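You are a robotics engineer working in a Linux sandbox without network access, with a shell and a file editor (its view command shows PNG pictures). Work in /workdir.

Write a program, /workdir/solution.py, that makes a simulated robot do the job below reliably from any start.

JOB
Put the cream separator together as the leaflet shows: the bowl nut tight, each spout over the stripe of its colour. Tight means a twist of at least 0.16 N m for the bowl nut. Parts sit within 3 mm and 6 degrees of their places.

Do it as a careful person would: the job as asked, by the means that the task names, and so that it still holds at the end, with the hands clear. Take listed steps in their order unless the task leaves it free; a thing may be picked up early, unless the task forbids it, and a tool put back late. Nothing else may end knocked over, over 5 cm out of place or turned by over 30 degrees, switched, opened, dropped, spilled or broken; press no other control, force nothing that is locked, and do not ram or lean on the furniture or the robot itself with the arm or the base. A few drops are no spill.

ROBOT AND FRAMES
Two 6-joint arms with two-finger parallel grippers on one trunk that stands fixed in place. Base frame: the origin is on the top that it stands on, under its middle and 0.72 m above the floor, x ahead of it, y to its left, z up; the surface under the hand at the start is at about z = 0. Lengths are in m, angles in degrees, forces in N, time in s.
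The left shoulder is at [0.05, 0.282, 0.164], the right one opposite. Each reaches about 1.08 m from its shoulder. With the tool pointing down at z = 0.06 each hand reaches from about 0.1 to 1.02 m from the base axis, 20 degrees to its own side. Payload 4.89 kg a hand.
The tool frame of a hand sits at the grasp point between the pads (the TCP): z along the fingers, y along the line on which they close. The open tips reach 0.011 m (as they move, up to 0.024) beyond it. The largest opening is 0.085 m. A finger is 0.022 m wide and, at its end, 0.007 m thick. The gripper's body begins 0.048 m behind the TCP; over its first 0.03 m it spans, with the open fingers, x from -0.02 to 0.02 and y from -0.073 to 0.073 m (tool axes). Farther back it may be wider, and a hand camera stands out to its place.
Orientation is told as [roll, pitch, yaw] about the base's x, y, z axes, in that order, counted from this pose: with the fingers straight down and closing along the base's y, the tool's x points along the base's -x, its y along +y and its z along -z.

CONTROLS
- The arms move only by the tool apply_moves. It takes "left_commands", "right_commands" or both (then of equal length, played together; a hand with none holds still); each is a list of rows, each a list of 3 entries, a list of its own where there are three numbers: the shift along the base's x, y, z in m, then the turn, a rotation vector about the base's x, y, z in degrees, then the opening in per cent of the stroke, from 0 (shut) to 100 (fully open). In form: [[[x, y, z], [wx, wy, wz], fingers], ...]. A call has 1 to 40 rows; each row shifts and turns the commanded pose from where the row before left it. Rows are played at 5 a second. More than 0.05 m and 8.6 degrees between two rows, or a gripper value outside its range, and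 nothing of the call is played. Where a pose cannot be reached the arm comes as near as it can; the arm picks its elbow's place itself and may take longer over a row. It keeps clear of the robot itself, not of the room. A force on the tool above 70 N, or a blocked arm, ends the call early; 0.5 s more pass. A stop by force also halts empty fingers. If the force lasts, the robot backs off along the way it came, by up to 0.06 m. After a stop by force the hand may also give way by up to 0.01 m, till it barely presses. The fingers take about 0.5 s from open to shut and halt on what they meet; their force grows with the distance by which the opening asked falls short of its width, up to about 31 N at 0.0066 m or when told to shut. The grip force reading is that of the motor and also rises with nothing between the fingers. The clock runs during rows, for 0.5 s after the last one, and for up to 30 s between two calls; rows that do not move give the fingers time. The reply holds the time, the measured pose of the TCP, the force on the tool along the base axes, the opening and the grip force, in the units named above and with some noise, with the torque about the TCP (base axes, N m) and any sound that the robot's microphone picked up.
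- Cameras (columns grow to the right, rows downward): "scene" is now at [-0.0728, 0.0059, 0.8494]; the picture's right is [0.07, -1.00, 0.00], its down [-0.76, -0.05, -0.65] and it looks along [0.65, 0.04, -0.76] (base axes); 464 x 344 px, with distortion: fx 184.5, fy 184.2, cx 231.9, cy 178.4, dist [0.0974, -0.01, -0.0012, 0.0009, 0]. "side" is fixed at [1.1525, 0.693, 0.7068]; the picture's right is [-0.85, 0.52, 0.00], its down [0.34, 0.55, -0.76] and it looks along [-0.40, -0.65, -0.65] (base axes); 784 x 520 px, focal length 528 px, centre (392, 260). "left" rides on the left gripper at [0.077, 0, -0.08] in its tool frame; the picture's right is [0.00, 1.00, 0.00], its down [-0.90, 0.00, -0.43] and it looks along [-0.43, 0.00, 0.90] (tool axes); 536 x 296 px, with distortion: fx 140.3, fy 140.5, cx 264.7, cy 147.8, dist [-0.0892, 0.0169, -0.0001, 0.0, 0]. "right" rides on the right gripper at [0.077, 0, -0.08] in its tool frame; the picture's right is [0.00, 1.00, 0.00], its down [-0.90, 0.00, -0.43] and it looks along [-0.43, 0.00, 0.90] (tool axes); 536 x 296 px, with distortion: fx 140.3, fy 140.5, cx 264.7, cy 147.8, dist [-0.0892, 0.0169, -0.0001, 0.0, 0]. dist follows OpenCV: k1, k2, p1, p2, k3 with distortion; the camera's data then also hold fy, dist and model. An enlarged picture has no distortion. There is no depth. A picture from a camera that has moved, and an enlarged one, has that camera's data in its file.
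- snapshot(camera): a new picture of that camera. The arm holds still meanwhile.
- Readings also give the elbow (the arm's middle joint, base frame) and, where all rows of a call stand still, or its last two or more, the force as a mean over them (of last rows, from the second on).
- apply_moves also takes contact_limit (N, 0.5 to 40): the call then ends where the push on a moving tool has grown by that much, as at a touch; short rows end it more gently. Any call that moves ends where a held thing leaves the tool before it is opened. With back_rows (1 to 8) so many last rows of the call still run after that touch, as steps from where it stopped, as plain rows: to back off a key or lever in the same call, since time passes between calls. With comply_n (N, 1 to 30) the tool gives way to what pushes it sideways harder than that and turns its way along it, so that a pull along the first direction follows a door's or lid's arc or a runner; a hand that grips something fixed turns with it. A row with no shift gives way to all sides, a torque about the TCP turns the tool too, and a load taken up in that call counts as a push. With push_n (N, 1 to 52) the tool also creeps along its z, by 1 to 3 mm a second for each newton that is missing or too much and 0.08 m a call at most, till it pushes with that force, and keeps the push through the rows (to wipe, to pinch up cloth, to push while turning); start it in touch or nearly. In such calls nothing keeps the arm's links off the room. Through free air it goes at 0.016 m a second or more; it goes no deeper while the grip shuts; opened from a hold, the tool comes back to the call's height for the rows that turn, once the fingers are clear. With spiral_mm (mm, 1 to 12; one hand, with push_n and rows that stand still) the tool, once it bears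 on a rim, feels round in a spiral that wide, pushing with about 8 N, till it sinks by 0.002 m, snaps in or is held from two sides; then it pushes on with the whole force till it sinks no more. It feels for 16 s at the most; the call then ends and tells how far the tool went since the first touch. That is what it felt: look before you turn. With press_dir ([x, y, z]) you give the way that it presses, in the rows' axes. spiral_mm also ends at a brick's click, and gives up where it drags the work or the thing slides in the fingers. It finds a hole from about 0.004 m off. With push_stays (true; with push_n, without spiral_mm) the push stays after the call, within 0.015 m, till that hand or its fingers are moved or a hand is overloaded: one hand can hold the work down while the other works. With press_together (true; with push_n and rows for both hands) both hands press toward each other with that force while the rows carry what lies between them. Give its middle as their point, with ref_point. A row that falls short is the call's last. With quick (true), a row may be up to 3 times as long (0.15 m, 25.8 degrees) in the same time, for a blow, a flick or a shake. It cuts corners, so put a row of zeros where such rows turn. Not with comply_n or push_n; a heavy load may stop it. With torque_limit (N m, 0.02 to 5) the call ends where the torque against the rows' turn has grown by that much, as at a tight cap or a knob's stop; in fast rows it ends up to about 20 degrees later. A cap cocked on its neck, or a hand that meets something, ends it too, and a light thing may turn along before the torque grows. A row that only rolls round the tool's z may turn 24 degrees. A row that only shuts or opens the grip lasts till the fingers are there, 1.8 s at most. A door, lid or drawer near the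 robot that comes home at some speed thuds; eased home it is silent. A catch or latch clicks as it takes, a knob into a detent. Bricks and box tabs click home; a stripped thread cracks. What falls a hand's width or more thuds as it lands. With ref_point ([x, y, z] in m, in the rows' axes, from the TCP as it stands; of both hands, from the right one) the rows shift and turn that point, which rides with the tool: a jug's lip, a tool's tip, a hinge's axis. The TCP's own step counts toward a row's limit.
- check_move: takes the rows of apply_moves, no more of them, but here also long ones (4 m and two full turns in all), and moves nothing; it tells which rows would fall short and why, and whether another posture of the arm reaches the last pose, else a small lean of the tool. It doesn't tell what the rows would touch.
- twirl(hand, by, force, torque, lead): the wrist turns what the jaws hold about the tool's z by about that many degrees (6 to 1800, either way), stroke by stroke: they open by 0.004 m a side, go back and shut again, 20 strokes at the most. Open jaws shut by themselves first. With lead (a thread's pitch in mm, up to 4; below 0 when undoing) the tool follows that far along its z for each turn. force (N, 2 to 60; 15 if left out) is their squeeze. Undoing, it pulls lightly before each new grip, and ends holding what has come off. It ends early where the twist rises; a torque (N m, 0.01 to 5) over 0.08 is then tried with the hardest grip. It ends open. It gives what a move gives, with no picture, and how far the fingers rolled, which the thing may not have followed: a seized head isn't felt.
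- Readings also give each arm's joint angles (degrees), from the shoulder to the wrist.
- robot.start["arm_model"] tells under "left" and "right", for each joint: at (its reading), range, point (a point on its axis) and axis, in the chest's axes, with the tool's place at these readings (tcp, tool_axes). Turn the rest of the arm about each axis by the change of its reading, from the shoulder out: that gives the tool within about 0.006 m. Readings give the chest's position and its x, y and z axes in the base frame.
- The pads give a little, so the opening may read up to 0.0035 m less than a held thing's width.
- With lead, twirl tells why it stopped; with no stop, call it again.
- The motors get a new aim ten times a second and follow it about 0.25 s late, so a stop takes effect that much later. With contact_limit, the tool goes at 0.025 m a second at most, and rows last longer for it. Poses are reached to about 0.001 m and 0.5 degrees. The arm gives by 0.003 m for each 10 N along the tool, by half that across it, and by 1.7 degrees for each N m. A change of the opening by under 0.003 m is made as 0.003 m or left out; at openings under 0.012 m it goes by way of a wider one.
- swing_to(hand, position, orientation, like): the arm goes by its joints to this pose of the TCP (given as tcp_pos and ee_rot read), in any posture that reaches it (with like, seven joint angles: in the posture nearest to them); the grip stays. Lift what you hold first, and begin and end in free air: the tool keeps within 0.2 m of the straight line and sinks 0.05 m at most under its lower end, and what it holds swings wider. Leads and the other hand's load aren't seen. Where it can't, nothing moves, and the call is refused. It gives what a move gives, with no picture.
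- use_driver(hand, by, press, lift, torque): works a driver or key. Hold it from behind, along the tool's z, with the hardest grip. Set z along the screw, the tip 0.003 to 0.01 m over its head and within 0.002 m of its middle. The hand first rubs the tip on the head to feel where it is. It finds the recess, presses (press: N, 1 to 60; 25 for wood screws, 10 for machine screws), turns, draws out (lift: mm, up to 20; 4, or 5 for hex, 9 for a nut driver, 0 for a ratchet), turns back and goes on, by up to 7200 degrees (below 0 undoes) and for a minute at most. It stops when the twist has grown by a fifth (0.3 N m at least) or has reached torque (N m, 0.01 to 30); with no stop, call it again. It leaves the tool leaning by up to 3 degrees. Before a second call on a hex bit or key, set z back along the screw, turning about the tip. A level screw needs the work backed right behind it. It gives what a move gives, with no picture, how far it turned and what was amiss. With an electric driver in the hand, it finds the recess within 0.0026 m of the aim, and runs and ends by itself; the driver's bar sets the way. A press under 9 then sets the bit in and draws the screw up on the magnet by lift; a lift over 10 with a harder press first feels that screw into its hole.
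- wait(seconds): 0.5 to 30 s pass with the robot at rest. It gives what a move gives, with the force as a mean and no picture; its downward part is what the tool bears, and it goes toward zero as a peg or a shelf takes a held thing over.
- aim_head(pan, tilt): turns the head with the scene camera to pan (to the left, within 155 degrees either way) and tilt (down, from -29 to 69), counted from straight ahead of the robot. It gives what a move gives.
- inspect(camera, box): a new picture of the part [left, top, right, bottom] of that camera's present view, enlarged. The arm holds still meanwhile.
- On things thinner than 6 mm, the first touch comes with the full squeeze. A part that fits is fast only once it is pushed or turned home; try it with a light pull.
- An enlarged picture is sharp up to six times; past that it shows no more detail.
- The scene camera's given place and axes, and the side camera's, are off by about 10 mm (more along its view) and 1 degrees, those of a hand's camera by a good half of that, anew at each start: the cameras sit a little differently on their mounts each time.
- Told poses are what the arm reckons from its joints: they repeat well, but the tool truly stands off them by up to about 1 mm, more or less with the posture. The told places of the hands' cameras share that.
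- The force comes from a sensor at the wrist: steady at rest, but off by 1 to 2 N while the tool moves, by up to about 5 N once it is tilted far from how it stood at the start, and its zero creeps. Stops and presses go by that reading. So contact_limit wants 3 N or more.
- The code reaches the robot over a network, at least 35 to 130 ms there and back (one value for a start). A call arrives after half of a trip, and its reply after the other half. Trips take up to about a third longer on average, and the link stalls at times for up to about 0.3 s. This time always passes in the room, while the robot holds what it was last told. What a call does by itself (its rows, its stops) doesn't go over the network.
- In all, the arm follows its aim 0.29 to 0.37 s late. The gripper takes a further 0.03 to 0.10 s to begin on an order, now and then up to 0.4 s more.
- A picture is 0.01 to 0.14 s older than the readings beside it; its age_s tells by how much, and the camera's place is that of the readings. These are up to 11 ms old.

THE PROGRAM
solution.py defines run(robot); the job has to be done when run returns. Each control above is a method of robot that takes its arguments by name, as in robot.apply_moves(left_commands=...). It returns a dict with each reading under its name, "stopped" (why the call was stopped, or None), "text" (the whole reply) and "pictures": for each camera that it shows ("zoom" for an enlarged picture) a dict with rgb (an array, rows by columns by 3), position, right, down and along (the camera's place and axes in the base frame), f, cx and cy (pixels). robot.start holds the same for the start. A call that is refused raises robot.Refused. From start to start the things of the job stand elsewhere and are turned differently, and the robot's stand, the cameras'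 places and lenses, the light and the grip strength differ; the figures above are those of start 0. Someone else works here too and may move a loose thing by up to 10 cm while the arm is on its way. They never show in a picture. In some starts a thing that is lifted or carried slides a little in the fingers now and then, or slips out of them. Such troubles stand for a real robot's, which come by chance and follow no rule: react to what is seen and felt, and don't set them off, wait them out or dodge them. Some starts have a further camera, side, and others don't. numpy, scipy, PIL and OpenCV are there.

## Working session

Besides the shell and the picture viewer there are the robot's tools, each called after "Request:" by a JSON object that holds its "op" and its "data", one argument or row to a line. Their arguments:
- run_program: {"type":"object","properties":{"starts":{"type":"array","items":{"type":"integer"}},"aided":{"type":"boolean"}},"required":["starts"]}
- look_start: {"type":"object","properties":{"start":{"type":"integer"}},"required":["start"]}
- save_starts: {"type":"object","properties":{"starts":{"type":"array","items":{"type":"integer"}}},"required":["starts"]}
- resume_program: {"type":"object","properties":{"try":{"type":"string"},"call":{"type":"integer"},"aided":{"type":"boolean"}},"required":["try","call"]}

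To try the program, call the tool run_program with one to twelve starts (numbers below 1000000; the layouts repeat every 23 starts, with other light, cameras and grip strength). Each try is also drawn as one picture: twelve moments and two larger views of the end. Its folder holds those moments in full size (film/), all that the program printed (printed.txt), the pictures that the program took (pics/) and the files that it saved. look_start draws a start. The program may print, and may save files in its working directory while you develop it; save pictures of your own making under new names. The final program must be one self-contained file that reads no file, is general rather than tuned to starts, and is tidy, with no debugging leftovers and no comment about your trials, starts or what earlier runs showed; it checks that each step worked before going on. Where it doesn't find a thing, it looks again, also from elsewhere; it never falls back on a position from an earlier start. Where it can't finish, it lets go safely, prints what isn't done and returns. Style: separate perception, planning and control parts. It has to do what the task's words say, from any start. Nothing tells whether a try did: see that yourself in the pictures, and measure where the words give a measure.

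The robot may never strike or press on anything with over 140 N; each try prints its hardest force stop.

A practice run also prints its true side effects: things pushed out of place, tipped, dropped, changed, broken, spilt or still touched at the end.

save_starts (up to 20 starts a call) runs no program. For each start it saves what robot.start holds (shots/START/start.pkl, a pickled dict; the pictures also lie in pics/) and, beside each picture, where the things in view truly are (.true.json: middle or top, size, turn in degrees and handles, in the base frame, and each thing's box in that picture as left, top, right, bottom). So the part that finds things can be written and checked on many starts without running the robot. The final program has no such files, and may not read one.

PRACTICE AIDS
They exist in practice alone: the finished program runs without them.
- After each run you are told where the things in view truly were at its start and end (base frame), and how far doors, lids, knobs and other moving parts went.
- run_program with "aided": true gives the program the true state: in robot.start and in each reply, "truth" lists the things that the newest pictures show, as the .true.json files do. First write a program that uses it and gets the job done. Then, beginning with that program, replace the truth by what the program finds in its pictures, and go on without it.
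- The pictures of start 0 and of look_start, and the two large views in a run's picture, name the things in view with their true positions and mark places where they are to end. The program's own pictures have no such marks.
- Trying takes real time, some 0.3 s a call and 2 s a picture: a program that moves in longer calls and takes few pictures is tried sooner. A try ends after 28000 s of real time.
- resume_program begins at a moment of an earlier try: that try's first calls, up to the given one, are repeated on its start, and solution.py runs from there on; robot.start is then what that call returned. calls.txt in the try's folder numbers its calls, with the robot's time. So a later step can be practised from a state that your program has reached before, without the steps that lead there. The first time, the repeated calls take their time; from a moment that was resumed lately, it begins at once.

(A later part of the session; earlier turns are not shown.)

```bash
cd /workdir; cat src/50_arm.py src/55_room.py src/60_plan.py
```

```text
# --------------------------------------------------------------------------- planning: the arms

SPARE_REACH = 0.008
ACROSS = 55


class Arm:
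    """The kinematics of one arm with its elbow up, measured off the robot's own model. Its berth is
    the extra room that its links are given."""

    def __init__(self, model, chest):
        point, axis = np.array(model["point"]) + chest, np.array(model["axis"])
        self.root, side = point[0], axis[1]
        centre = point[5] + axis[5] * ((point[6] - point[5]) @ axis[5])
        flat = point - np.outer((point - self.root) @ side, side)
        self.upper, self.fore = np.linalg.norm(flat[3] - flat[1]), np.linalg.norm(flat[4] - flat[3])
        self.upper_offset, self.fore_offset, self.offset = (np.array([point[1], point[3], centre]) - self.root) @ side
        self.wrist = np.linalg.norm(centre - point[5])
        self.hand = np.linalg.norm(np.array(model["tcp"]) + chest - centre)
        self.roll_range = model["range"][6][1] - 5
        self.berth = 0.0

    def bearing(self, tool):
        """The heading of the arm's plane with the tool at that pose."""
        centre = tool.p - tool.axis * self.hand - self.root
        return heading(centre) - np.degrees(np.arcsin(np.clip(self.offset / np.hypot(*centre[:2]), -1, 1)))

    def posture(self, tool):
        """The links as (one end, other end, radius), the wrist's roll and the reach that is left."""
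        bearing = self.bearing(tool)
        out, side = level(bearing), level(bearing + 90)
        centre = tool.p - tool.axis * self.hand
        across = np.cross(tool.axis, side)
        forward = unit(across)
        wrist = centre - forward * self.wrist
        target = wrist - side * self.offset - self.root
        span = np.linalg.norm(target)
        natural = np.linalg.norm(across) > 0.4 and span > 0.3 and -bearing * np.sign(self.root[1]) < ACROSS
        spare = self.upper + self.fore - span if natural else -1.0
        opening = np.arccos(np.clip((self.upper ** 2 + span ** 2 - self.fore ** 2) / (2 * self.upper * span), -1, 1))
        rise = np.arctan2(target[2], target @ out) + opening
        elbow = self.root + self.upper * (out * np.cos(rise) + UP * np.sin(rise))
        inner = side * np.sign(self.offset)
        bulge = elbow - 0.025 * unit(elbow - self.root) + side * self.upper_offset
        cuff = self.root + target + side * self.fore_offset
        links = [(self.root + side * self.upper_offset, elbow + side * self.upper_offset, 0.056),
                 (bulge + inner * 0.01, bulge - inner * 0.02, 0.080),
                 (elbow + side * self.upper_offset + inner * 0.02, elbow, 0.062),
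                 (elbow + side * self.fore_offset, cuff, 0.045),
                 (cuff, cuff, 0.066),
                 (self.root + target - inner * 0.02, wrist, 0.047),
                 (wrist - forward * 0.02, centre, 0.047),
                 (centre - tool.axis * 0.02, tool.p - tool.axis * 0.125, 0.047)]
        roll = np.degrees(np.arctan2(-tool.R[:, 1] @ forward, tool.R[:, 1] @ np.cross(forward, tool.axis)))
        return links, roll, spare

    def strain(self, tool):
        """A cost for a pose that grows as the arm nears the end of its reach or of its roll."""
        _, roll, spare = self.posture(tool)
        if spare < SPARE_REACH or abs(roll) > self.roll_range - 8:
            return np.inf
        return max(0.0, 1 - spare / 0.05) * 2 + (roll / self.roll_range) ** 4

    def glide(self, a, b, shift=0.045, swing=8.0):
        """Tool poses after a up to b, turning the way round that the wrist's range allows."""
        ends = np.array([tool_angles(a.R), tool_angles(b.R)])
        for angles, tool in zip(ends, (a, b)):
            straight = self.bearing(tool) + self.posture(tool)[1]
            angles[0] = straight + wrap(angles[0] - straight)
        turning = np.linalg.norm(ends[1] - ends[0])
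        count = max(1, int(np.ceil(max(np.linalg.norm(b.p - a.p) / shift, turning / swing) - 1e-9)))
        return [Pose(a.p + (b.p - a.p) * s, tool_axes(*(ends[0] + (ends[1] - ends[0]) * s)))
                for s in np.arange(1, count + 1) / count]
# --------------------------------------------------------------------------- planning: free space

CLOSE, WIDE = 0.002, 0.014
TRAVEL_FLOOR = 0.10


@lru_cache(maxsize=None)
def gripper_points(millimetres):
    """Points on the gripper at an opening, each with the room that it needs beyond that of the pads."""
    blocks = finger_blocks(millimetres * MM) + HOUSING
    skins = [block.surface(0.005 if k < 4 else 0.009)[0] for k, block in enumerate(blocks)]
    needs = [np.full(len(skin), 0.0 if k < 4 else 0.002 if k < 11 else 0.005) for k, skin in enumerate(skins)]
    return np.vstack(skins), np.concatenate(needs)


def link_balls(links):
    """Balls, as centres and radii, that fill an arm's links."""
    chains = [np.linspace(a, b, int(np.linalg.norm(b - a) / 0.025) + 2) for a, b, _ in links]
    return np.vstack(chains), np.concatenate([np.full(len(chain), link[2]) for chain, link in zip(chains, links)])


def load_points(shape, held):
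    """Some points on a shape that is held at a pose in the tool's frame."""
    return held.out(shape.skin[::len(shape.skin) // 500 + 1])


class Room:
    """What one arm has to keep clear of: solids as (shape, pose), the table top and the other arm's links.
    It travels above all that stands loose on the table, since that may have been moved."""

    def __init__(self, arm, solids, other):
        self.arm, self.solids, self.other = arm, solids, link_balls(other)

    def _clearance(self, points, needs, enough, floor):
        least = min(enough, (points[:, 2] - needs).min() - floor)
        low, high = points.min(0) - needs.max() - enough, points.max(0) + needs.max() + enough
        for shape, pose in self.solids:
            if least < 0:
                break
            middle = pose.out(shape.middle)
            if (middle > low - shape.radius).all() and (middle < high + shape.radius).all():
                inside = pose.into(points)
                reach = (needs + least)[:, None]
                near = ((inside > shape.bounds.low - reach) & (inside < shape.bounds.high + reach)).all(1)
                if near.any():
                    least = min(least, (shape.distance(inside[near]) - needs[near]).min())
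        return least

    def arm_room(self, tool, enough=CLOSE):
        """The least free space round the arm's links; -1 if the arm can't be there."""
        links, roll, spare = self.arm.posture(tool)
        if spare < SPARE_REACH or abs(roll) > self.arm.roll_range:
            return -1.0
        centres, radii = link_balls(links)
        apart = np.linalg.norm(centres[:, None] - self.other[0], axis=2) - radii[:, None] - self.other[1]
        return self._clearance(centres, radii + self.arm.berth, enough, BOARD) if apart.min() > WIDE else -1.0

    def clearance(self, tool, width, load=None, enough=WIDE, floor=TIP_FLOOR):
        """The least free space round the gripper and the points that it carries; -1 if the arm can't be there."""
        if self.arm_room(tool) < CLOSE:
            return -1.0
        points, needs = gripper_points(round(width / MM))
        if load is not None:
            points, needs = np.vstack([points, load]), np.pad(needs, (0, len(load)))
        return self._clearance(tool.out(points), needs, enough, floor)

    def roomy(self, tool, width, load=None, margin=WIDE):
        """Whether the hand can travel through a pose."""
        return self.clearance(tool, width, load, margin, TRAVEL_FLOOR) >= margin

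    def hover(self, tool, width, is_good, way=UP):
        """The nearest good pose on a free straight way off a pose, or None."""
        for far in np.arange(0.008, 0.25, 0.008):
            there = tool.shifted(way * far)
            if self.clearance(there, width, None, CLOSE) < CLOSE:
                break
            if far > 0.03 and is_good(there):
                return there
        return None

    def above(self, tool, widths, load):
        """The lowest pose at or over a pose through which the hand can travel with its fingers at these widths."""
        poses = (tool.raised(rise) for rise in np.arange(0, 0.25, 0.008))
        return next((at for at in poses if all(self.roomy(at, width, load, WIDE - 0.002) for width in widths)), None)

    def passable(self, a, b, width, load):
        """Whether the straight way between two poses is free; its start is taken for granted."""
        path = self.arm.glide(a, b, 0.018, 8.0)
        return all(self.roomy(tool, width, load, WIDE - 0.003) for tool in path[::-4] + path)

    def route(self, a, b, width, load=None):
        """The corners of a short free way from a to b, or None."""
        nodes = [end.raised(rise) for end in (a, b) for rise in (0.04, 0.09, 0.15, 0.23)]
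        halfway = self.arm.glide(a, b)
        for tool, (pull, inward), height in product((a, halfway[len(halfway) // 2], b), ((0.08, 0), (0.2, 0), (0.15, 0.12)),
                                                    (0.2, 0.3, 0.42)):
            shift = -level(self.arm.bearing(tool)) * pull - [0, inward * np.sign(self.arm.root[1]), 0]
            nodes.append(Pose([*(tool.p + shift)[:2], height], tool.R))
        if self.passable(a, b, width, load):
            return [b]
        nodes = [b, a] + [node for node in nodes if self.roomy(node, width, load)]
        queue, came = [(0.0, 0.0, 1, 1)], {}
        while queue:
            _, cost, k, last = heapq.heappop(queue)
            if k in came or (k != last and not self.passable(nodes[last], nodes[k], width, load)):
                continue
            came[k] = last
            if k == 0:
                corners = []
                while k != 1:
                    corners, k = [nodes[k], *corners], came[k]
                return corners
            for j in set(range(len(nodes))) - set(came):
                further = cost + np.linalg.norm(nodes[j].p - nodes[k].p) + 0.05
                heapq.heappush(queue, (further + np.linalg.norm(nodes[j].p - b.p), further, j, k))
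        return None

    def vantage(self, camera, target, distance, turned, pitch):
        """A free pose of the open hand from which its camera looks down on the target, and how far it
        leans for that; or None. The hand is turned so far from the arm's bearing, and pitched to look aslant."""
        bearing = self.arm.bearing(Pose(target, DOWN))
        for lean, sideways in [(0, 0), *product((12, 24, 36), (0, -50, 50))]:
            R = spin(level(bearing + sideways - 90) * np.radians(lean)) @ tool_axes(bearing + turned, pitch)
            tool = Pose(target - R @ (turn("y", -15) @ UP * distance + camera.p), R)
            if self.roomy(tool, STROKE):
                return tool, lean
        return None
# --------------------------------------------------------------------------- planning: grips and transfers

OTHER = {"left": "right", "right": "left"}
EASY, CHANCY = 0.7, 1.5
PARKS = {"left": Pose((0.45, 0.32, 0.43), DOWN), "right": Pose((0.45, -0.29, 0.43), DOWN)}


@dataclass
class Stop:
    """A pose of the tool at a part, and the pose off it where its free travel ends and begins.
    The part has some drop left from there."""
    tool: Pose
    hover: Pose
    drop: float = 0.0
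    cost: float = 0.0


@dataclass
class Transfer:
    """How a hand takes a thing from a start to a goal, which is a step's seat if a step is given.
    The hold is the tool's pose in the thing's frame. The risk grows as the pick leaves less room and reach."""
    side: str
    grip: Grip
    point: np.ndarray
    hold: Pose
    pick: Stop
    place: Stop
    start: Pose
    goal: Pose
    step: Step
    risk: float


class Planner:
    """Chooses hands, grips and poses. While one hand works, the other is taken to be at its stand."""

    def __init__(self, scene, arms, stands=PARKS):
        self.scene, self.arms, self.stands = scene, arms, stands

    def beside(self, side, tool):
        """A planner for the time that one hand stays at a pose."""
        return Planner(self.scene, self.arms, {**self.stands, side: tool})

    def room(self, side, without=None, plus=()):
        other = self.stands[OTHER[side]]
        solids = self.scene.solids(without) + [*self.scene.furniture.items(), (OPEN_HAND, other), *plus]
        return Room(self.arms[side], solids, self.arms[OTHER[side]].posture(other)[0])

    def stop(self, side, thing, grip, pose, hold, drop=0.0):
        """The stop at which the hand takes or leaves a thing that is at a pose, or None. It may leave it
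        up to some drop higher, where the fingers have room."""
        bare, full = self.room(side, thing), self.room(side, thing, [(thing.kind.shape, pose)])
        for rise in np.arange(0, drop + 1e-6, 0.002):
            tool = (pose * hold).raised(rise)
            if all(bare.clearance(tool, width, None, CLOSE) >= CLOSE for width in (grip.opening, grip.width)):
                break
        else:
            return None
        load = load_points(thing.kind.shape, hold.inverse())
        hover = bare.hover(tool, grip.opening, lambda at: bare.roomy(at, grip.width, load) and full.roomy(at, grip.opening))
        tight = 2 - (bare.clearance(tool.raised(0.006), grip.opening, None, 0.01) + bare.arm_room(tool, 0.01)) / 0.01
        return hover and Stop(tool, hover, rise, 2 * tight + 20 * rise)

    @staticmethod
    def holds(kind, final, spacing):
        """Ways to hold a kind of thing as (cost, grip, pitch, its holds all round)."""
        for rank, grip in enumerate(kind.grips):
            for (order, pitch), wall in product(enumerate(grip.pitches), (1, -1) if grip.radius else (1,)):
                holds = [grip.tool(azimuth, pitch, wall) for azimuth in range(0, 360, spacing)
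                         if not kind.has_tube or abs(wrap(azimuth + 90 * wall)) > 40]
                if grip.fits or not final:
                    yield 1.5 * rank + 0.2 * order, grip, pitch, holds

    @staticmethod
    def misgiving(thing, tool, point):
        """A cost for a grip that is like those that have missed the thing."""
        return sum(2 * (gap(miss.p, tool.out(point)) < 0.015) + 2 * (np.trace(miss.R.T @ tool.R) > 2.3) for miss in thing.misses_here)

    def transfer(self, thing, start, goal, step=None):
        """The best way to take a thing from a start to a goal in one grip, or None."""
        return self._transfer(thing, start, goal, step, 15) or self._transfer(thing, start, goal, step, 6)

    def _transfer(self, thing, start, goal, step, spacing):
        queue, ways, stops = [], [], {}
        for side, (cost, grip, pitch, holds) in product(self.arms, list(self.holds(thing.kind, step, spacing))):
            arm, screw = self.arms[side], step.screw if step else 0
            picks = [arm.strain(start * hold) + self.misgiving(thing, start * hold, grip.point(pitch)) for hold in holds]
            places = [arm.strain(goal * hold) if arm.posture(goal * hold)[1] - screw > -arm.roll_range else np.inf
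                      for hold in holds]
            for (i, first), (j, second) in product(enumerate(picks), enumerate(places)):
                if first + second < np.inf and (i == j or not thing.kind.has_tube and goal.tilt < 45):
                    turning = np.arccos(np.clip((start * holds[i]).R[:, 1] @ (goal * holds[j]).R[:, 1], -1, 1))
                    queue.append((cost + first + second + 0.15 * turning, len(ways), i, j, False))
            ways.append((side, grip, pitch, holds))
        heapq.heapify(queue)
        routes = 0
        while queue and routes < 6:
            cost, way, i, j, checked = heapq.heappop(queue)
            side, grip, pitch, holds = ways[way]
            for key, pose, drop in (((way, i, 0), start, 0.0), ((way, j, 1), goal, grip.drop)):
                if key not in stops:
                    stops[key] = self.stop(side, thing, grip, pose, holds[key[1]], drop)
                if not stops[key]:
                    break
            else:
                pick, place = stops[way, i, 0], stops[way, j, 1]
                if not checked:
                    heapq.heappush(queue, (cost + pick.cost + place.cost, way, i, j, True))
                    continue
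                routes += 1
                if self.room(side, thing).route(pick.hover, place.hover, grip.width,
                                                load_points(thing.kind.shape, holds[i].inverse())):
                    turned = goal * holds[j] * holds[i].inverse()
                    return Transfer(side, grip, grip.point(pitch), holds[i], pick, place, start, turned, step,
                                    pick.cost + self.arms[side].strain(pick.tool))
        return None

    def free_rests(self, thing):
        """Poses in which a thing can be set down: on a free perch, and on the board at a few spots with the
        most room round them."""
        for shape, perch in self.scene.perches:
            rest = Pose((*perch.p[:2], thing.kind.height))
            if shape is thing.kind.perch is RAILS and self.scene.is_free(Thing(thing.kind, rest), thing):
                yield rest
        others = self.scene.solids(thing)
        spots = np.array(self.scene.spots)
        room = np.min([shape.distance(pose.into(spots + UP * 0.012)) for shape, pose in others], axis=0)
        far = np.linalg.norm(spots - self.scene.stack[0].pose.p + [0.1, 0, 0], axis=1)
        chosen = []
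        for spot in spots[np.argsort(0.2 * far - np.minimum(room, thing.kind.shape.radius + 0.02))]:
            if len(chosen) < 7 and all(gap(spot, other) > 0.08 for other in chosen):
                chosen.append(spot)
        for spot, direction in product(chosen, (180, 90, 270, 0) if thing.kind.has_tube or thing.kind is stopper else (0,)):
            pose = Pose(spot, turn("z", direction))
            if thing.kind is stopper:
                pose = self.scene.settled(spot, direction)
            points = pose.out(thing.kind.shape.skin)
            if min(shape.distance(at.into(points)).min() for shape, at in others) > 0.008:
                yield pose

    def fitting(self, thing, step, start=None):
        """The way to take a thing to its seat in one grip when its step's turn has come, or None."""
        then = self.scene.ahead(step)
        return Planner(then, self.arms).transfer(thing, start or thing.pose, then.seat(step), step)

    def relay(self, thing, step, risk=np.inf):
        """The way to move a thing to a place from which it can be fitted with less than some risk, or None."""
        best = None
        for rest in self.free_rests(thing):
            then = self.fitting(thing, step, start=rest)
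            first = then and then.risk < risk and self.transfer(thing, thing.pose, rest)
            if first:
                best, risk = first, then.risk
            if risk < EASY:
                break
        return best

    def clearing(self, thing, step):
        """A neighbour that keeps the hands from a thing and the way to move it aside, or None."""
        near = [other for other in self.scene.loose if other is not thing and not other.lost and other.kind.grips
                and gap(other.middle, thing.middle) < 0.16]
        for other in sorted(near, key=lambda other: (other.kind.perch is not None, gap(other.middle, thing.middle))):
            scene = self.scene.without(other)
            then, moved = Planner(scene, self.arms), Thing(other.kind, other.pose)
            if then.fitting(thing, step):
                scene.loose.append(moved)
                own = next(later for later in STEPS[STEPS.index(step):] if later.kind is other.kind)
                for moved.pose in self.free_rests(other):
                    way = then.fitting(thing, step) and then.fitting(moved, own) and self.transfer(other, other.pose, moved.pose)
                    if way:
                        return other, way
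        return None

    def refuge(self, thing, way, hover):
        """The way to set down a thing that is held at a hover: where it was taken from if that is on the board,
        or else elsewhere."""
        origin = [way.start] * bool(way.start.p[2] < 0.04 and self.scene.ground(way.start.out(thing.kind.body.skin)).all())
        room, load = self.room(way.side, thing), load_points(thing.kind.shape, way.hold.inverse())
        for rest, turned in product([*origin, *self.free_rests(thing)], (0, 45, -45, 90, -90, 135, -135, 180)):
            goal = rest if thing.kind.has_tube else rest * Pose(R=turn("z", turned))
            place = self.stop(way.side, thing, way.grip, goal, way.hold, way.grip.drop)
            if place and room.route(hover, place.hover, way.grip.width, load):
                return replace(way, place=place, goal=goal, step=None)
        return None

    def tightening(self, nut_thing, hood_thing):
        """The hand that holds the hood, its stop there and the other hand's stop at the nut; or None."""
        options = []
        for side, arm in self.arms.items():
            nut_hold = nut.grips[0].tool(self.arms[OTHER[side]].bearing(Pose(nut_thing.pose.p, DOWN)), 0)
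            lowest = (Pose(nut_thing.pose.p) * nut_hold).raised(-NUT_RUN)
            room = self.beside(OTHER[side], lowest).room(side, None, [(TURNING_HAND, lowest)])
            for azimuth, pitch in product(range(0, 360, 6), HOOD_HOLD.pitches):
                tool = Pose(hood_thing.pose.p) * HOOD_HOLD.tool(azimuth, pitch)
                if arm.strain(tool) < np.inf and room.clearance(tool, STROKE, None, CLOSE) >= CLOSE:
                    options.append((arm.strain(tool) - 100 * room.arm_room(tool, 0.02), side, tool, nut_hold))
        for _, side, tool, nut_hold in sorted(options, key=lambda option: option[0]):
            room, then = self.room(side), self.beside(side, tool)
            ways = (unit(UP - tool.axis * slant) for slant in (0, 0.7))
            hover = next(filter(None, (room.hover(tool, STROKE, lambda at: room.roomy(at, STROKE), way) for way in ways)), None)
            turner = hover and then.stop(OTHER[side], nut_thing, nut.grips[0], Pose(nut_thing.pose.p), nut_hold)
            if turner and room.route(PARKS[side], hover, STROKE) and then.room(OTHER[side]).route(
                    PARKS[OTHER[side]], turner.hover, nut.grips[0].opening):
                return side, Stop(tool, hover), turner
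        return None
```

```bash
cd /workdir; cat src/70_hand.py src/75_crew.py
```

```text
# --------------------------------------------------------------------------- control: one hand

TOUCH = 4.0


class Trouble(Exception):
    """Something went otherwise than planned."""


class Hand:
    """An arm with its gripper and camera. While it holds a thing, held is that thing's pose in the tool's frame.
    Its haven is where its last free travel ended."""

    def __init__(self, robot, side, readings):
        self.robot, self.side, self.readings = robot, side, readings
        self.arm = Arm(readings["arm_model"][side], np.array(readings["chest position"]))
        self.lens = readings["pictures"][side]
        self.told_camera = self.pose.inverse() * View(self.lens).told
        self.mount, self.opening, self.haven = Pose(), STROKE, self.pose
        self.thing = self.held = self.way = None

    def reading(self, name):
        return np.array(self.readings[f"{self.side}_{name}"])

    @property
    def pose(self):
        turned = Rotation.from_euler("xyz", self.reading("ee_rot"), degrees=True).as_matrix()
        return Pose(self.reading("tcp_pos"), turned @ DOWN)

    @property
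    def width(self):
        return float(self.reading("gripper_width"))

    @property
    def load(self):
        return load_points(self.thing.kind.shape, self.held) if self.thing else None

    def call(self, control, **arguments):
        try:
            reply = getattr(self.robot, control)(**arguments)
        except self.robot.Refused as refusal:
            raise Trouble(f"the robot refused {control}: {refusal}") from refusal
        self.readings.update(reply)
        if self.thing:
            self.thing.pose = self.pose * self.held
        return reply

    def send(self, poses, **limits):
        rows = [[(b.p - a.p).tolist(), Rotation.from_matrix(b.R @ a.R.T).as_rotvec(degrees=True).tolist(),
                 100 * self.opening / STROKE] for a, b in zip(poses, poses[1:])]
        return self.call("apply_moves", **{f"{self.side}_commands": rows}, **limits)

    @property
    def leans(self):
        return any("leant" in line and self.side in line for line in self.readings["text"].splitlines())

    def shy_back(self, poses):
        """Goes back along the poses that the hand came by, and gives the arm a wider berth from now on."""
        reached = int(np.argmin([self.pose.apart(pose) for pose in poses]))
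        self.send([self.pose, *self.path(poses[reached::-1], 0.05, 0)[:40]])
        self.arm.berth += 0.005

    def play(self, path, **limits):
        """Moves through the poses of a path, one to a row. Returns whether a limit ended it."""
        poses = [self.pose, *path]
        for first in range(0, len(path), 40):
            leant, stretch = self.leans, poses[first:first + 41]
            reply = self.send(stretch, **limits)
            if self.thing and not self.grips(self.way.grip, 0.005):
                self.thing.lost, self.thing = True, None
                raise Trouble("it slipped out of the fingers")
            if self.leans and not leant:
                self.shy_back(stretch)
                raise Trouble(f"the {self.side} arm brushed against something")
            if reply["stopped"] and limits and "asked" in reply["stopped"]:
                return True
            if reply["stopped"] or "out of reach" in reply["text"]:
                raise Trouble(f"the {self.side} arm stopped short: {reply['stopped'] or 'out of reach'}")
        return False

    def path(self, goals, step, pause):
        """The poses along straight lines from goal to goal, with some rows at rest at each corner."""
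        path = [self.pose]
        for goal in goals:
            path += path[-1:] * pause * (len(path) > 1) + self.arm.glide(path[-1], goal, step)
        return path[1:] + path[-1:]

    def go(self, *goals, step=0.045):
        self.play(self.path(goals, step, 2))

    def feel(self, *goals):
        """Moves slowly, and returns whether it touched something on its way."""
        return self.play(self.path(goals, 0.005, 1), contact_limit=TOUCH)

    def rise(self, height):
        self.go(self.pose.raised(height), step=0.02)

    def roll(self, degrees, lead=0.0, step=20, **limits):
        """Turns about the upright, rising by a lead for each turn. Returns whether a limit ended it."""
        start, count = self.pose, int(abs(degrees) / step - 1e-6) + 1
        path = [Pose(start.p + UP * lead * turned / 360, turn("z", turned) @ start.R)
                for turned in np.linspace(0, degrees, count + 1)[1:]]
        return self.play(path, **limits)

    def fingers(self, opening):
        if opening != self.opening:
            self.opening = opening
            self.play([self.pose])

    def grips(self, grip, tolerance=0.003):
        """Whether the fingers stand as they do on a part in that grip."""
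        return max(0.0015, grip.width - tolerance - 0.001) < self.width < grip.width + tolerance

    @property
    def twist(self):
        """The torque with which the tool is turned back about the upright."""
        return float(self.reading("moment")[2])

    def pictures(self, *groups):
        """An enlarged picture of each group of points that is in the camera's view."""
        views = []
        for points in groups:
            q = (self.pose * self.told_camera * self.mount).into(points)
            flat, (k1, k2) = q[:, :2] / np.maximum(q[:, 2:], 0.02), self.lens.get("dist", (0, 0))[:2]
            square = np.minimum((flat ** 2).sum(1, keepdims=True), 5)
            uv = flat * (1 + k1 * square + k2 * square ** 2) * self.lens["f"] + [self.lens["cx"], self.lens["cy"]]
            size = np.shape(self.lens["rgb"])[1::-1]
            low, high = np.clip(uv.min(0) - 5, 0, size), np.clip(uv.max(0) + 6, 0, size)
            if (high - low).min() >= 10 and q[:, 2].max() > 0.02:
                reply = self.call("inspect", camera=self.side, box=[int(x) for x in (*low, *high)])
                views.append(View(reply["pictures"]["zoom"], self.mount, self.pose, self.width))
        return views
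# --------------------------------------------------------------------------- control: travelling and looking

SHOULDER_LOOKOUTS = (Pose((0.34, -0.15, 0.38), tool_axes(-100, 12)), Pose((0.36, -0.2, 0.36), tool_axes(-60, 0)))
LEAFLET_LOOKOUTS = (Pose((0.62, -0.28, 0.38), tool_axes(165, 15)), Pose((0.68, -0.22, 0.36), tool_axes(150, 20)))
BY_SHOULDER = Block((0.14, -0.42, 0.1), (0.30, -0.1, 0.16))
BY_LEAFLET = Block((0.35, -0.75, 0), (0.7, 0.1, 0.28))
TABLE = Block((0.46, -0.68, 0), (1.04, 0.55, 0.05))
STRIPS = (("right", -0.30, -0.44), ("right", -0.12, -0.12), ("left", 0.06, 0.06), ("left", 0.33, 0.33))
TILES = ((0.64, 0.34, 5, (0.62, 0.80)), (0.84, 0.30, 20, (0.90,)))
CALIBRATION = ((0, 0.27), (-120, 0.17), (0, 0.16), (120, 0.17), (160, 0.25))


class Crew:
    """The two hands on their ways through free space."""

    def __init__(self, robot, scene):
        readings = dict(robot.start)
        self.hands = {side: Hand(robot, side, readings) for side in OTHER}
        self.planner = Planner(scene, {side: hand.arm for side, hand in self.hands.items()})

    def travel(self, hand, goal, opening=None):
        """Takes a hand to a pose, or as low over it as there is room. Returns whether there was a way."""
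        other = self.hands[OTHER[hand.side]]
        room, load = self.planner.beside(other.side, other.pose).room(hand.side, hand.thing), hand.load
        width = opening or hand.width
        end = room.above(goal, {width}, load)
        for origin in (hand.pose, hand.haven) if gap(hand.pose.p, hand.haven.p) < 0.05 else (hand.pose,):
            start = room.above(origin, {hand.width, width}, load)
            corners = start and end and room.route(start, end, width, load)
            if corners:
                if hand.pose.apart(start) > 0.001:
                    hand.go(start, step=0.02)
                hand.fingers(opening or hand.opening)
                hand.go(*corners)
                hand.haven = end
                return True
        return False

    def is_parked(self, side):
        return np.linalg.norm(self.hands[side].pose.p - PARKS[side].p) < 0.005

    def park(self, side):
        return self.is_parked(side) or self.travel(self.hands[side], PARKS[side])

    def bring(self, side, goal, opening=STROKE):
        """Parks the other hand and takes this one to a pose. Returns whether there was a way."""
        return self.park(OTHER[side]) and self.travel(self.hands[side], goal, opening)


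class Scout:
    """Takes the pictures that keep the scene up to date."""

    def __init__(self, crew, scene):
        self.crew, self.scene = crew, scene

    def views_from(self, side, lookout, *groups):
        return self.crew.hands[side].pictures(*groups) if self.crew.bring(side, lookout) else []

    def views_of(self, points, target, distance, turned, sides=OTHER, pitch=0):
        """A picture of some points, by the hand that looks down best on a target; none if neither gets there."""
        offers = []
        for side in sides:
            vantage = self.crew.planner.room(side).vantage(self.crew.hands[side].told_camera, target, distance, turned, pitch)
            if vantage:
                offers.append((vantage[1] + 15 * self.crew.is_parked(side), side, vantage[0]))
        views = (self.views_from(side, tool, points) for _, side, tool in sorted(offers))
        return next(filter(None, views), [])

    def survey(self, offset=0.0):
        """Pictures of the whole table, for each hand."""
        views = {side: [] for side in OTHER}
        for (side, y, strip), (x, z, pitch, tiles) in product(STRIPS, TILES):
            groups = [Block((tile - 0.11, strip - 0.19, 0), (tile + 0.11, strip + 0.19, 0.05)).corners for tile in tiles]
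            views[side] += self.views_from(side, Pose((x, y + offset, z), tool_axes(0, pitch)), *groups)
        return views

    def find_furniture(self):
        """Finds what stands in the right arm's way, and returns the pictures of the dasher and of the leaflet."""
        dasher_views, leaflet_views = [], []
        for lookout in SHOULDER_LOOKOUTS:
            dasher_views += self.views_from("right", lookout, BY_SHOULDER.corners)
            if self.scene.mark_dasher(dasher_views, BY_SHOULDER):
                break
        for lookout in LEAFLET_LOOKOUTS:
            leaflet_views += self.views_from("right", lookout, BY_LEAFLET.corners)
            if self.scene.mark_leaflet(leaflet_views):
                return dasher_views, leaflet_views
        raise Trouble("the leaflet does not stand in sight, and may lie on the parts")

    def calibrate(self, hand):
        """Finds how a hand's camera sits, from pictures of the stand; returns those."""
        stand, views = self.scene.stack[0], []
        points = drum(stand.pose.p - UP * 0.005, 0.085, 0.09)
        for turned, distance in CALIBRATION:
            views += self.views_of(points, stand.pose.p + UP * 0.07, distance, turned, [hand.side])
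        if len(views) < 3:
            raise Trouble(f"the {hand.side} hand cannot look at the stand from all sides")
        hand.mount, stand.pose = calibrate(views, BASE, stand.pose, hand.mount)
        return views

    def take_stock(self):
        """Finds the furniture, the stand with its stripes, and the parts."""
        scene, hands = self.scene, self.crew.hands
        for hand in hands.values():
            hand.rise(0.39 - hand.pose.p[2])
        dasher_views, leaflet_views = self.find_furniture()
        views = {side: [] for side in OTHER}
        for offset in (0.0, 0.05):
            views = {side: views[side] + more for side, more in self.survey(offset).items()}
            if scene.mark_stand(views["left"] + views["right"], TABLE):
                break
        else:
            raise Trouble("the stand is not in sight")
        close = self.calibrate(hands["left"]) + self.calibrate(hands["right"])
        for side, group in (*views.items(), ("right", dasher_views + leaflet_views)):
            for view in group:
                view.mount(hands[side].mount)
        scene.mark_dasher(dasher_views, BY_SHOULDER)
        scene.mark_leaflet(leaflet_views)
        scene.add_loose(views["left"] + views["right"], ON_BOARD, TABLE)
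        scene.mark_board(views["left"] + views["right"])
        scene.add_loose(views["left"] + views["right"], [stopper], Block(scene.board.p + PLANK.low - [0.09, 0, 0], scene.board.p + PLANK.high))
        scene.stripes = find_stripes(close, scene.stack[0].pose, scene.solids())
        for turned in (60, -60, 150):
            if not scene.stripes:
                close += self.views_of(scene.stack[0].points, scene.stack[0].middle, 0.2, turned)
                scene.stripes = find_stripes(close, scene.stack[0].pose, scene.solids())
        if not scene.stripes:
            raise Trouble("the stripes on the stand cannot be made out")

    def find(self, thing):
        """Looks for a lost thing: round its last place from several sides, then all over the table."""
        spot, views = thing.middle * [1, 1, 0], []
        near = Block(spot - [0.14, 0.14, 0], spot + [0.14, 0.14, 0.05])
        for turned in (0, 120, -120):
            views += self.views_of(near.corners, spot, 0.3, turned)
            if len(views) > 1 and self.scene.search(views, thing, near):
                return
        self.scene.search(sum(self.survey().values(), views), thing, TABLE)

    def is_seated(self, thing, step, hand=None):
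        """Whether pictures show a thing on its seat; it then counts to the stack. A hand that has just set it
        there looks first."""
        seat = self.scene.seat(step)
        points = seat.out(thing.kind.shape.skin)
        points = np.vstack([points, points + UP * 0.01])
        views = hand.pictures(points) if hand else []
        if views and self.scene.take_seat(views, thing, step):
            return True
        for turned in (90, -90, 0):
            thing.pose, thing.lost = seat, True
            views += self.views_of(points, seat.out(thing.kind.shape.middle), 0.22, turned, pitch=25)
            if len(views) > 1 and self.scene.take_seat(views, thing, step):
                return True
        return False

    def recover(self, step):
        """Looks for the things that are lost or were never seen. Returns whether the step's part has fallen
        onto its seat; one of several alike is looked for on the table first."""
        if self.scene.lacks(step.kind):
            self.scene.add_loose(sum(self.survey(0.05).values(), []), [step.kind], TABLE)
        for thing in [thing for thing in self.scene.loose if thing.lost]:
            by_seat = thing.kind is step.kind and gap(thing.pose.p, self.scene.seat(step).p) < 0.04
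            if by_seat and thing.kind.count > 1:
                self.find(thing)
            if by_seat and thing.lost and self.is_seated(thing, step):
                return True
            if thing.lost:
                self.find(thing)
        return False

    def check(self, hand, thing):
        """Sets a thing's place right by a close picture; it must still be there."""
        if self.scene.confirm(hand.pictures(thing.points), thing) is False:
            thing.lost = True
            raise Trouble(f"the {thing.kind.name} is not where it was")

    def check_round(self, hand, thing):
        """Makes sure, from where a hand is, that the things round a thing have not been moved."""
        views = hand.pictures(drum(thing.middle * [1, 1, 0], 0.18, 0.05))
        for other in self.scene.loose:
            if other is not thing and not other.lost and gap(other.middle, thing.middle) < 0.19:
                place = other.pose
                if self.scene.confirm(views, other) is False and self.scene.confirm(hand.pictures(other.points), other) is False:
                    other.lost = True
                    self.find(other)
                    raise Trouble(f"the {other.kind.name} has been moved")
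                if gap(other.pose.p, place.p) < 0.004:
                    other.pose = place
```

```bash
cd /workdir; cat src/80_fitter.py src/90_job.py; cat dev/tail.py
```

```text
# --------------------------------------------------------------------------- control: fitting the parts

NUDGES = [np.zeros(3)] + [level(degrees) * far for far, first in ((0.0012, 0), (0.0024, 30))
                          for degrees in np.array([0, 180, 120, 300, 240, 60]) + first]
OVER_MOUTH = 0.006
SPRING = 0.0013
SNUG, TIGHT, WELL_TIGHT = 0.07, 0.2, 0.31


class Fitter:
    """Picks parts up, sets them in their places and tightens the nut."""

    def __init__(self, crew, scout, scene):
        self.crew, self.scout, self.scene, self.planner = crew, scout, scene, crew.planner
        self.snug = False

    def bring(self, side, goal, opening):
        if not self.crew.bring(side, goal, opening):
            raise Trouble(f"the {side} hand has no free way")
        return self.crew.hands[side]

    @staticmethod
    def lower(hand, tool):
        """Brings a hand over a pose and down to it; returns whether it touched something."""
        over = Pose((*tool.p[:2], max(tool.p[2], hand.pose.p[2])), tool.R)
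        return hand.feel(over, tool) if hand.pose.apart(over) > 0.001 else hand.feel(tool)

    def grasp(self, hand, tool, grip):
        """Lowers the open hand to a pose and shuts it on what should be there."""
        if hand.pose.apart(tool) > 0.0008 and self.lower(hand, tool) and hand.pose.p[2] > tool.p[2] + 0.002:
            raise Trouble("the fingers met something on their way")
        hand.fingers(grip.squeeze)
        if not hand.grips(grip):
            width = hand.width
            hand.fingers(grip.opening)
            raise Trouble(f"the fingers shut to {width / MM:.0f} mm, not to {grip.width / MM:.0f} mm")

    def pick(self, thing, way):
        hand, planned = self.bring(way.side, way.pick.hover, way.grip.opening), thing.pose
        self.scout.check(hand, thing)
        self.scout.check_round(hand, thing)
        if planned.apart(thing.pose) > 0.004 and not self.planner.stop(way.side, thing, way.grip, thing.pose, way.hold):
            raise Trouble("it stands otherwise than it seemed to")
        hover, tool = hand.pose.p[2], thing.pose * way.hold
        over = tool.raised(max(0.02, thing.points[:, 2].max() - tool.out(way.point)[2] + way.grip.depth + 0.008))
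        if hover > over.p[2] + 0.02:
            if self.lower(hand, over):
                raise Trouble("the hand met something on its way")
            self.scout.check(hand, thing)
        try:
            self.grasp(hand, thing.pose * way.hold, way.grip)
        except Trouble:
            thing.misses.append(Pose(hand.pose.out(way.point), hand.pose.R))
            raise
        hand.thing, hand.held, hand.way = thing, way.hold.inverse(), way
        hand.rise(hover - hand.pose.p[2])
        return hand

    def sight_stack(self, hand, step, views=()):
        mouth = self.scene.seat(step).raised(step.mouth - step.seat).p
        views = [*views, *hand.pictures(drum(mouth - UP * 0.03, 0.03 if step.onto is foot else 0.05, 0.03))]
        self.scene.sight_stack(views, mouth, [thing.solid for thing in self.scene.loose])

    def preview(self, way):
        """Looks at the stack with the empty hand, from about where that is going to hold the part."""
        yaw, pitch, _ = tool_angles(way.place.tool.R)
        if self.crew.bring(way.side, Pose(way.place.tool.p + UP * 0.05, tool_axes(yaw, np.clip(pitch, -20, 20))), way.grip.opening):
            self.sight_stack(self.crew.hands[way.side], way.step)

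    def sight_load(self, hand):
        """Sets right by a picture how the thing sits in the fingers, and returns that picture."""
        views = hand.pictures(hand.thing.points)
        found = find_held(views, hand.thing, hand.pose, hand.width, hand.way.point, self.scene.solids(hand.thing))
        if found.support > SEEN and found.count > ENOUGH_EDGE:
            hand.held, hand.thing.pose = hand.pose.inverse() * found.pose, found.pose
        return views

    def aim(self, hand, way):
        """The tool's pose that has the held thing on its seat, and how far over that it has to let go."""
        goal, R = self.scene.seat(way.step), way.place.tool.R
        axis = (R @ hand.held.R)[:, 2]
        share = max(0.0, 1 - way.grip.slack / max(angle(axis, goal.axis), 0.001))
        R = between(axis, axis + share * (goal.axis - axis)) @ R
        if hand.thing.kind.has_tube:
            R = turn("z", wrap(goal.yaw - Pose(R=R @ hand.held.R).yaw)) @ R
        tool = Pose(goal.p - R @ hand.held.p, R)
        room = self.planner.room(hand.side, hand.thing)
        for drop in np.arange(way.place.drop, 1.5 * way.grip.drop + 1e-6, 0.002):
            if room.clearance(tool.raised(drop), way.grip.opening, None, CLOSE) > -0.002:
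                return tool, drop
        raise Trouble("it has slid too far in the fingers")

    def line_up(self, hand, way, height):
        """Brings the held thing to a height over its seat, till the pictures show it there."""
        for look in range(4):
            views = self.sight_load(hand)
            if look and not way.step.blind:
                self.sight_stack(hand, way.step, views)
            tool, drop = self.aim(hand, way)
            tool = tool.raised(max(height, drop + 0.002))
            if look and hand.pose.apart(tool) < 0.0025:
                return
            if self.lower(hand, tool):
                hand.rise(0.01)

    def carry(self, hand, way):
        if not self.crew.travel(hand, way.place.hover):
            raise Trouble("there is no free way to carry it")

    @staticmethod
    def release(hand, way, pose):
        thing, hand.thing = hand.thing, None
        if not way.place.drop:
            hand.rise(SPRING)
        hand.fingers(way.grip.opening)
        thing.pose = squared(thing.kind, pose)
        hand.rise(max(0.02, hand.haven.p[2] - hand.pose.p[2]))

    def insert(self, hand, way):
        """Carries the held thing to its seat, feels it in and lets go."""
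        self.carry(hand, way)
        height = OVER_MOUTH + way.step.mouth - way.step.seat
        for nudge in NUDGES:
            self.line_up(hand, way, height)
            tool, drop = self.aim(hand, way)
            touched = self.lower(hand, tool.shifted(nudge).raised(drop or -0.004))
            if not touched or hand.pose.p[2] < tool.p[2] + drop + 0.003:
                break
            hand.rise(tool.p[2] + height - hand.pose.p[2] + 0.001)
        else:
            raise Trouble("it does not go into its place")
        if way.step.screw:
            hand.roll(-way.step.screw, THREAD_LEAD, torque_limit=SNUG)
        self.release(hand, way, self.scene.seat(way.step))

    def set_down(self, hand, way):
        """Carries the held thing to a place of rest, sets it down by touch and looks how it lies."""
        thing, hand.held = hand.thing, way.hold.inverse()
        self.carry(hand, way)
        self.lower(hand, way.place.tool.raised(0 if way.place.drop else -0.002))
        self.release(hand, way, way.goal)
        self.scout.check(hand, thing)

    def move(self, thing, way):
        """Takes a thing the way that is planned for it, and makes sure that it gets there."""
        if way.step and way.step.blind:
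            self.preview(way)
        hand = self.pick(thing, way)
        if not way.step:
            self.set_down(hand, way)
            return
        self.insert(hand, way)
        if not self.scout.is_seated(thing, way.step, hand):
            raise Trouble("it does not sit right")

    def let_go(self):
        """Frees both hands; what one of them carries is set down on the board."""
        for hand in self.crew.hands.values():
            if hand.thing:
                way = self.planner.refuge(hand.thing, hand.way, hand.haven)
                if not way:
                    raise Trouble("there is no place to set it down")
                self.set_down(hand, way)
            elif hand.opening < hand.width - 0.002:
                hand.fingers(min(STROKE, hand.width + 0.015))

    @staticmethod
    def wind_back(hand, end):
        """Lets go of the nut and rolls back to the end of the wrist's range."""
        hand.fingers(nut.grips[0].width + 0.009)
        hand.roll(end - hand.arm.posture(hand.pose)[1], step=23)

    @staticmethod
    def draw_tight(hand, rest):
        """Turns a snug nut on by small steps, till it is well tight or the fingers slide on it. Returns the
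        torque that two readings bear out."""
        twists = [0.0, 0.0]
        while len(twists) < 26 and twists[-2] < WELL_TIGHT and sum(twist > TIGHT for twist in twists) < 5:
            hand.roll(-10, THREAD_LEAD)
            twists = sorted([*twists, hand.twist - rest])
        return twists[-2]

    def screw(self, hand, place):
        """Turns the nut down stroke by stroke, and on till it is tight. Returns the torque that it reached."""
        end = hand.arm.roll_range - 10
        for _ in range(16):
            self.wind_back(hand, end)
            rest = hand.twist
            self.grasp(hand, Pose(place, hand.pose.R), nut.grips[0])
            twist = self.draw_tight(hand, (rest + hand.twist) / 2) if self.snug else 0.0
            if twist > TIGHT:
                return twist
            self.snug = twist > SNUG or hand.roll(-end - hand.arm.posture(hand.pose)[1], THREAD_LEAD, torque_limit=SNUG)
            place = (*place[:2], hand.pose.p[2])
        raise Trouble("the nut turns without getting tight")

    def tighten(self):
        """One hand holds the bowl by its hood while the other turns the nut tight."""
        hood_thing, nut_thing = self.scene.stack[-2:]
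        plan = self.planner.tightening(nut_thing, hood_thing)
        if not plan:
            raise Trouble("there is no room to hold the bowl")
        side, hold, turning = plan
        holder = self.bring(side, hold.hover, STROKE)
        self.grasp(holder, hold.tool, HOOD_HOLD)
        turner = self.crew.hands[OTHER[side]]
        if not self.crew.travel(turner, turning.hover, nut.grips[0].opening):
            raise Trouble("there is no free way to the nut")
        twist = self.screw(turner, turning.tool.p)
        nut_thing.pose = nut_thing.pose.raised(turner.pose.p[2] - turning.tool.p[2])
        turner.fingers(nut.grips[0].opening)
        turner.rise(0.04)
        self.crew.park(turner.side)
        holder.fingers(STROKE)
        holder.go(hold.hover, step=0.02)
        if twist < TIGHT:
            raise Trouble(f"the nut reached only {twist:.2f} N m")
# --------------------------------------------------------------------------- the job

ATTEMPTS = 9


class Job:
    """Works through the leaflet's steps, and tries anew whatever goes wrong."""

    def __init__(self, robot):
        self.scene = Scene()
        self.crew = Crew(robot, self.scene)
        self.scout = Scout(self.crew, self.scene)
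        self.fitter = Fitter(self.crew, self.scout, self.scene)
        self.tight = False

    def insist(self, task, action):
        """Repeats an action till it says that the task is done."""
        for _ in range(ATTEMPTS):
            try:
                self.fitter.let_go()
                if action():
                    return
            except Trouble as trouble:
                print(f"{task}: {trouble}")
        raise Trouble(f"{task} failed again and again")

    def fetch_ahead(self, step):
        """Moves a later part to a better place, if the growing stack is about to put it out of easy reach."""
        planner = self.crew.planner
        for later in STEPS[STEPS.index(step) + 1:] if self.tight else ():
            thing = self.scene.part(later)
            if thing and not thing.lost:
                direct = planner.fitting(thing, later)
                risk = direct.risk if direct else np.inf
                way = risk > CHANCY and planner.relay(thing, later, risk - EASY)
                if way:
                    self.fitter.move(thing, way)

    def fit(self, step):
        """Fits a step's part, or else moves it or a neighbour so that it can be taken up for that."""
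        if self.scout.recover(step):
            return True
        self.fetch_ahead(step)
        thing, planner = self.scene.part(step), self.crew.planner
        if not thing or thing.lost:
            raise Trouble("it is not in sight")
        awkward = len(thing.misses_here) > 1 and planner.relay(thing, step)
        way = awkward or planner.fitting(thing, step) or planner.relay(thing, step)
        move = (thing, way) if way else planner.clearing(thing, step)
        if not move:
            thing.lost = True
            thing.misses.append(Pose(thing.middle))
            raise Trouble("no hand can take it from where it is")
        self.fitter.move(*move)
        return move[1].step

    def tighten(self):
        self.fitter.tighten()
        self.tight = True
        return True

    def assemble(self):
        if not self.scene.stack:
            self.scout.take_stock()
        while len(self.scene.stack) <= len(STEPS):
            step = STEPS[len(self.scene.stack) - 1]
            if self.scene.stack[-1].kind is nut and not self.tight:
                self.insist("tightening the nut", self.tighten)
            else:
                self.insist(f"fitting the {step.kind.name}", lambda: self.fit(step))

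    def withdraw(self):
        try:
            self.fitter.let_go()
            for side in OTHER:
                self.crew.park(side)
        except Trouble as trouble:
            print(f"withdrawing the hands: {trouble}")

    def report(self):
        undone = [f"the {step.kind.name} is not fitted" for step in STEPS[max(len(self.scene.stack) - 1, 0):]]
        undone += ["the nut is not tight"] * (not self.tight)
        print(f"Not done: {'; '.join(dict.fromkeys(undone))}." if undone else "The separator is together.")


def run(robot):
    job = Job(robot)
    try:
        job.assemble()
    except Trouble as trouble:
        print(f"Giving up: {trouble}")
    job.withdraw()
    job.report()


# ======== DEV TAIL (not part of the final program)
import sys, types, pickle, time, io, traceback
_mod = types.ModuleType('sol'); sys.modules['sol'] = _mod
for _k, _v in list(globals().items()):
    if isinstance(_v, type) and _v.__module__ == __name__: _v.__module__ = 'sol'; setattr(_mod, _k, _v)
_G = globals()
_NAMED = {id(v): k for k, v in _G.items() if isinstance(v, (Kind, Shape))}
_NAMED.update({id(s): ('step', i) for i, s in enumerate(STEPS)})
class _P(pickle.Pickler):
    def persistent_id(s, o):
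        if isinstance(o, View): return ('view', o.n, o.told.inverse() * o.camera)
        return _NAMED.get(id(o))
class _U(pickle.Unpickler):
    views = {}
    def persistent_load(s, k):
        if isinstance(k, str): return _G[k]
        if k[0] == 'step': return STEPS[k[1]]
        pic, tool, w = pickle.load(open(f'{s.dir}/v/{k[1]}.pkl', 'rb')); v = View(pic, k[2], tool, w); v.n = k[1]; return v
def _dump(o, path): _P(open(path, 'wb')).dump(o)
def _load(path):
    u = _U(open(path, 'rb')); u.dir = path.rsplit('/', 2)[0]; return u.load()
class _D: calls = 0; t = 0.0; truth = {}; nv = 0; nl = 0; log = None; job = None
def _log(*a):
    if _D.log: print(f'{_D.calls:4d} {_D.t:6.1f}', *a, file=_D.log, flush=True)
def _mm(v): return '(' + ','.join(f'{x * 1000:.1f}' for x in v) + ')'
def _name(shape): return _NAMED.get(id(shape), 'STACK')
_TRUE = dict(FOOT='bowl foot', RING='rubber ring', DISTRIBUTOR='brass distributor', DISC='cone disc', TOP_CONE='green top cone', HOOD='bowl hood', NUT='bowl nut',
             CHAMBER='float chamber', FLOAT='tin float', TANK='milk tank', STOPPER='tap stopper', MILK_SPOUT='blue milk spout', CREAM_SPOUT='yellow cream spout')
def _vs_truth(shape, pose):
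    mid = pose.out(shape.middle); ts = [t for t in _D.truth if t['name'] == _TRUE.get(_name(shape))]
    if not ts: return ''
    t = min(ts, key=lambda t: np.linalg.norm(mid - t['centre']))
    return f" | true{_mm(np.array(t['centre']) - mid)} tilt {t['tilt']}" + (f" yaw {t['yaw']}" if 'SPOUT' in _name(shape) else '')
class _Robot:
    def __init__(s, robot, start): s.r = robot; s.start = start; s.Refused = robot.Refused
    def __getattr__(s, name):
        def f(**k):
            r = getattr(s.r, name)(**k); _D.calls += 1; _D.t = r.get('time', _D.t)
            if r.get('truth') and name == 'inspect': _D.truth = r['truth']
            odd = [l[:160] for l in r['text'].split('\n') if not l.startswith(('left_', 'right_', 'time', 'chest', 'head', 'left joints', 'right joints', 'stops so', 'hardest'))]
            if name == 'apply_moves':
                side = [x for x in k if x.endswith('commands')][0].split('_')[0]; rows = k[side + '_commands']
                R = Rotation.from_euler('xyz', r[side + '_ee_rot'], degrees=True).as_matrix() @ DOWN
                _log(f"    {side[0]} {len(rows)}{'c' * ('contact_limit' in k)}{'t' * ('torque_limit' in k)} {_mm(r[side + '_tcp_pos'])} {np.round(tool_angles(R), 1)} w{r[side + '_gripper_width'] * 1000:.1f} F{r[side + '_contact_force']} Mz{r[side + '_moment'][2]}",
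                     'STOP' if r['stopped'] else '', *[l for l in odd if 'asked' not in l])
                if 'leant' in r['text']: print('LEANT', _D.calls, [l for l in odd if 'leant' in l])
            return r
        return f
def _patch():
    import os
    os.makedirs('v', exist_ok=True); os.makedirs('l', exist_ok=True); os.makedirs('c', exist_ok=True); _D.log = open('dev.txt', 'w')
    init = View.__init__
    def vinit(s, picture, mount=None, tool=None, width=0.085):
        init(s, picture, mount, tool, width); _D.nv += 1; s.n = _D.nv
        if tool is not None: pickle.dump((dict(picture), tool, width), open(f'v/{s.n}.pkl', 'wb'))
    View.__init__ = vinit
    loc = _G['locate']
    def locate(views, shape, poses, *a, **k):
        f = loc(views, shape, poses, *a, **k); who = sys._getframe(1).f_code.co_name
        if who == 'fit_lying_stopper': who = 'confirm' if sys._getframe(2).f_code.co_name == 'confirm' and a[0][0] == .003 else 'calibrate'
        if who != 'calibrate':
            _D.nl += 1; _dump((who, views, shape, poses, a, k, f), f'l/{_D.nl}.pkl'); ref = poses[len(poses) // 2]
            if who == 'take_seat': ref = ref.raised(-.007)
            _log(f"  L{_D.nl} {who} {_name(shape)} s{f.support:.2f} n{f.count} d{_mm(f.pose.p - ref.p)} a{angle(f.pose.axis, ref.axis):.1f} tilt{f.pose.tilt:.1f}"
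                 + (f' yaw{f.pose.yaw:.1f}' if 'SPOUT' in _name(shape) else '') + _vs_truth(shape, f.pose))
        return f
    _G['locate'] = locate
    def wrap_(cls, name, show):
        old = getattr(cls, name)
        def new(s, *a, **k):
            t = time.process_time(); r = old(s, *a, **k); txt = show(s, r, *a)
            if txt: _log(name, txt, f'[{time.process_time() - t:.1f}s]')
            return r
        setattr(cls, name, new)
    def way(s, w, thing, *a):
        return f"{thing.kind.name} " + (f"{w.side} {np.round(tool_angles(w.pick.tool.R))}>{np.round(tool_angles(w.place.tool.R))} from {_mm(w.start.p)} drop {w.place.drop:.3f} c{w.pick.cost:.1f},{w.place.cost:.1f}" if w else 'NONE')
    for n in ('fitting', 'relay', 'refuge'): wrap_(Planner, n, way)
    wrap_(Planner, 'clearing', lambda s, r, *a: way(s, r[1], r[0]) if r else 'NONE')
    _dt = Fitter.draw_tight; Fitter.draw_tight = staticmethod(lambda h, rest: (lambda r: (_log('twist', f'{r:.3f}'), r)[1])(_dt(h, rest)))
    wrap_(Scout, 'calibrate', lambda s, r, h: f"{h.side} {len(r)} views {_mm(h.mount.p)} base {_mm(s.scene.stack[0].pose.p)}")
    wrap_(Scene, 'confirm', lambda s, r, v, th, *a: r is not True and f'{th.kind.name} {r}')
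    def search(s, r, v, th, region):
        _D.nl += 1; _dump(('search', v, s, th, region), f'l/{_D.nl}.pkl'); return f'L{_D.nl} {th.kind.name} {r} {_mm(th.pose.p)} tilt {th.pose.tilt:.0f}' + _vs_truth(th.kind.shape, th.pose)
    wrap_(Scene, 'search', search)
    wrap_(Scout, 'take_stock', lambda s, r: f"stripes {list(s.scene.stripes.values())} missing {[k.name for k in (*ON_BOARD, stopper) if s.scene.lacks(k)]} furniture "
          + ' '.join(_mm(p.p - s.scene.stack[0].pose.p) for p in list(s.scene.furniture.values())[:2]) + ' stopper ' + ' '.join(_mm(t.middle) + f'{t.pose.tilt:.0f}' for t in s.scene.loose if t.kind is stopper))
    ins = Job.insist
    def insist(s, task, action):
        n = len(s.scene.stack) - 1; tag = f"{n}{'t' if task.startswith('tight') else ''}"
        _dump(dict(scene=vars(s.scene), tight=s.tight, calls=_D.calls, hands={k: (h.mount, h.opening, h.lens, h.told_camera) for k, h in s.crew.hands.items()}), f'c/{tag}.pkl')
        _log(f'==== {tag} {task}')
        if STOP_AT is not None and n >= STOP_AT: raise Trouble('dev stop')
        return ins(s, task, action)
    Job.insist = insist
    tinit = Trouble.__init__
    def trouble(s, text): tinit(s, text); _log('!!!!', text)
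    Trouble.__init__ = trouble
def run(robot):
    _patch(); start = robot.start
    if RESUME:
        ck = _load(RESUME); start = {**pickle.load(open(RESUME.rsplit('/', 2)[0] + '/c/start.pkl', 'rb')), **{k: v for k, v in robot.start.items() if k != 'pictures'}}; _D.calls = ck['calls']
    pickle.dump(dict(start), open('c/start.pkl', 'wb'))
    job = _D.job = Job(_Robot(robot, start))
    if RESUME:
        vars(job.scene).update(ck['scene']); job.tight = ck['tight']
        for k, h in job.crew.hands.items(): h.mount, h.opening, h.lens, h.told_camera = ck['hands'][k]
    try:
        if EXPERIMENT: exec(open(EXPERIMENT).read(), _G); experiment(job); return
        job.assemble()
    except Trouble as trouble: print(f"Giving up: {trouble}")
    except Exception: traceback.print_exc(file=sys.stdout)
    job.withdraw(); job.report(); print(f'dev: {_D.calls} calls, {_D.t:.0f} s, cpu {time.process_time():.0f}')
```

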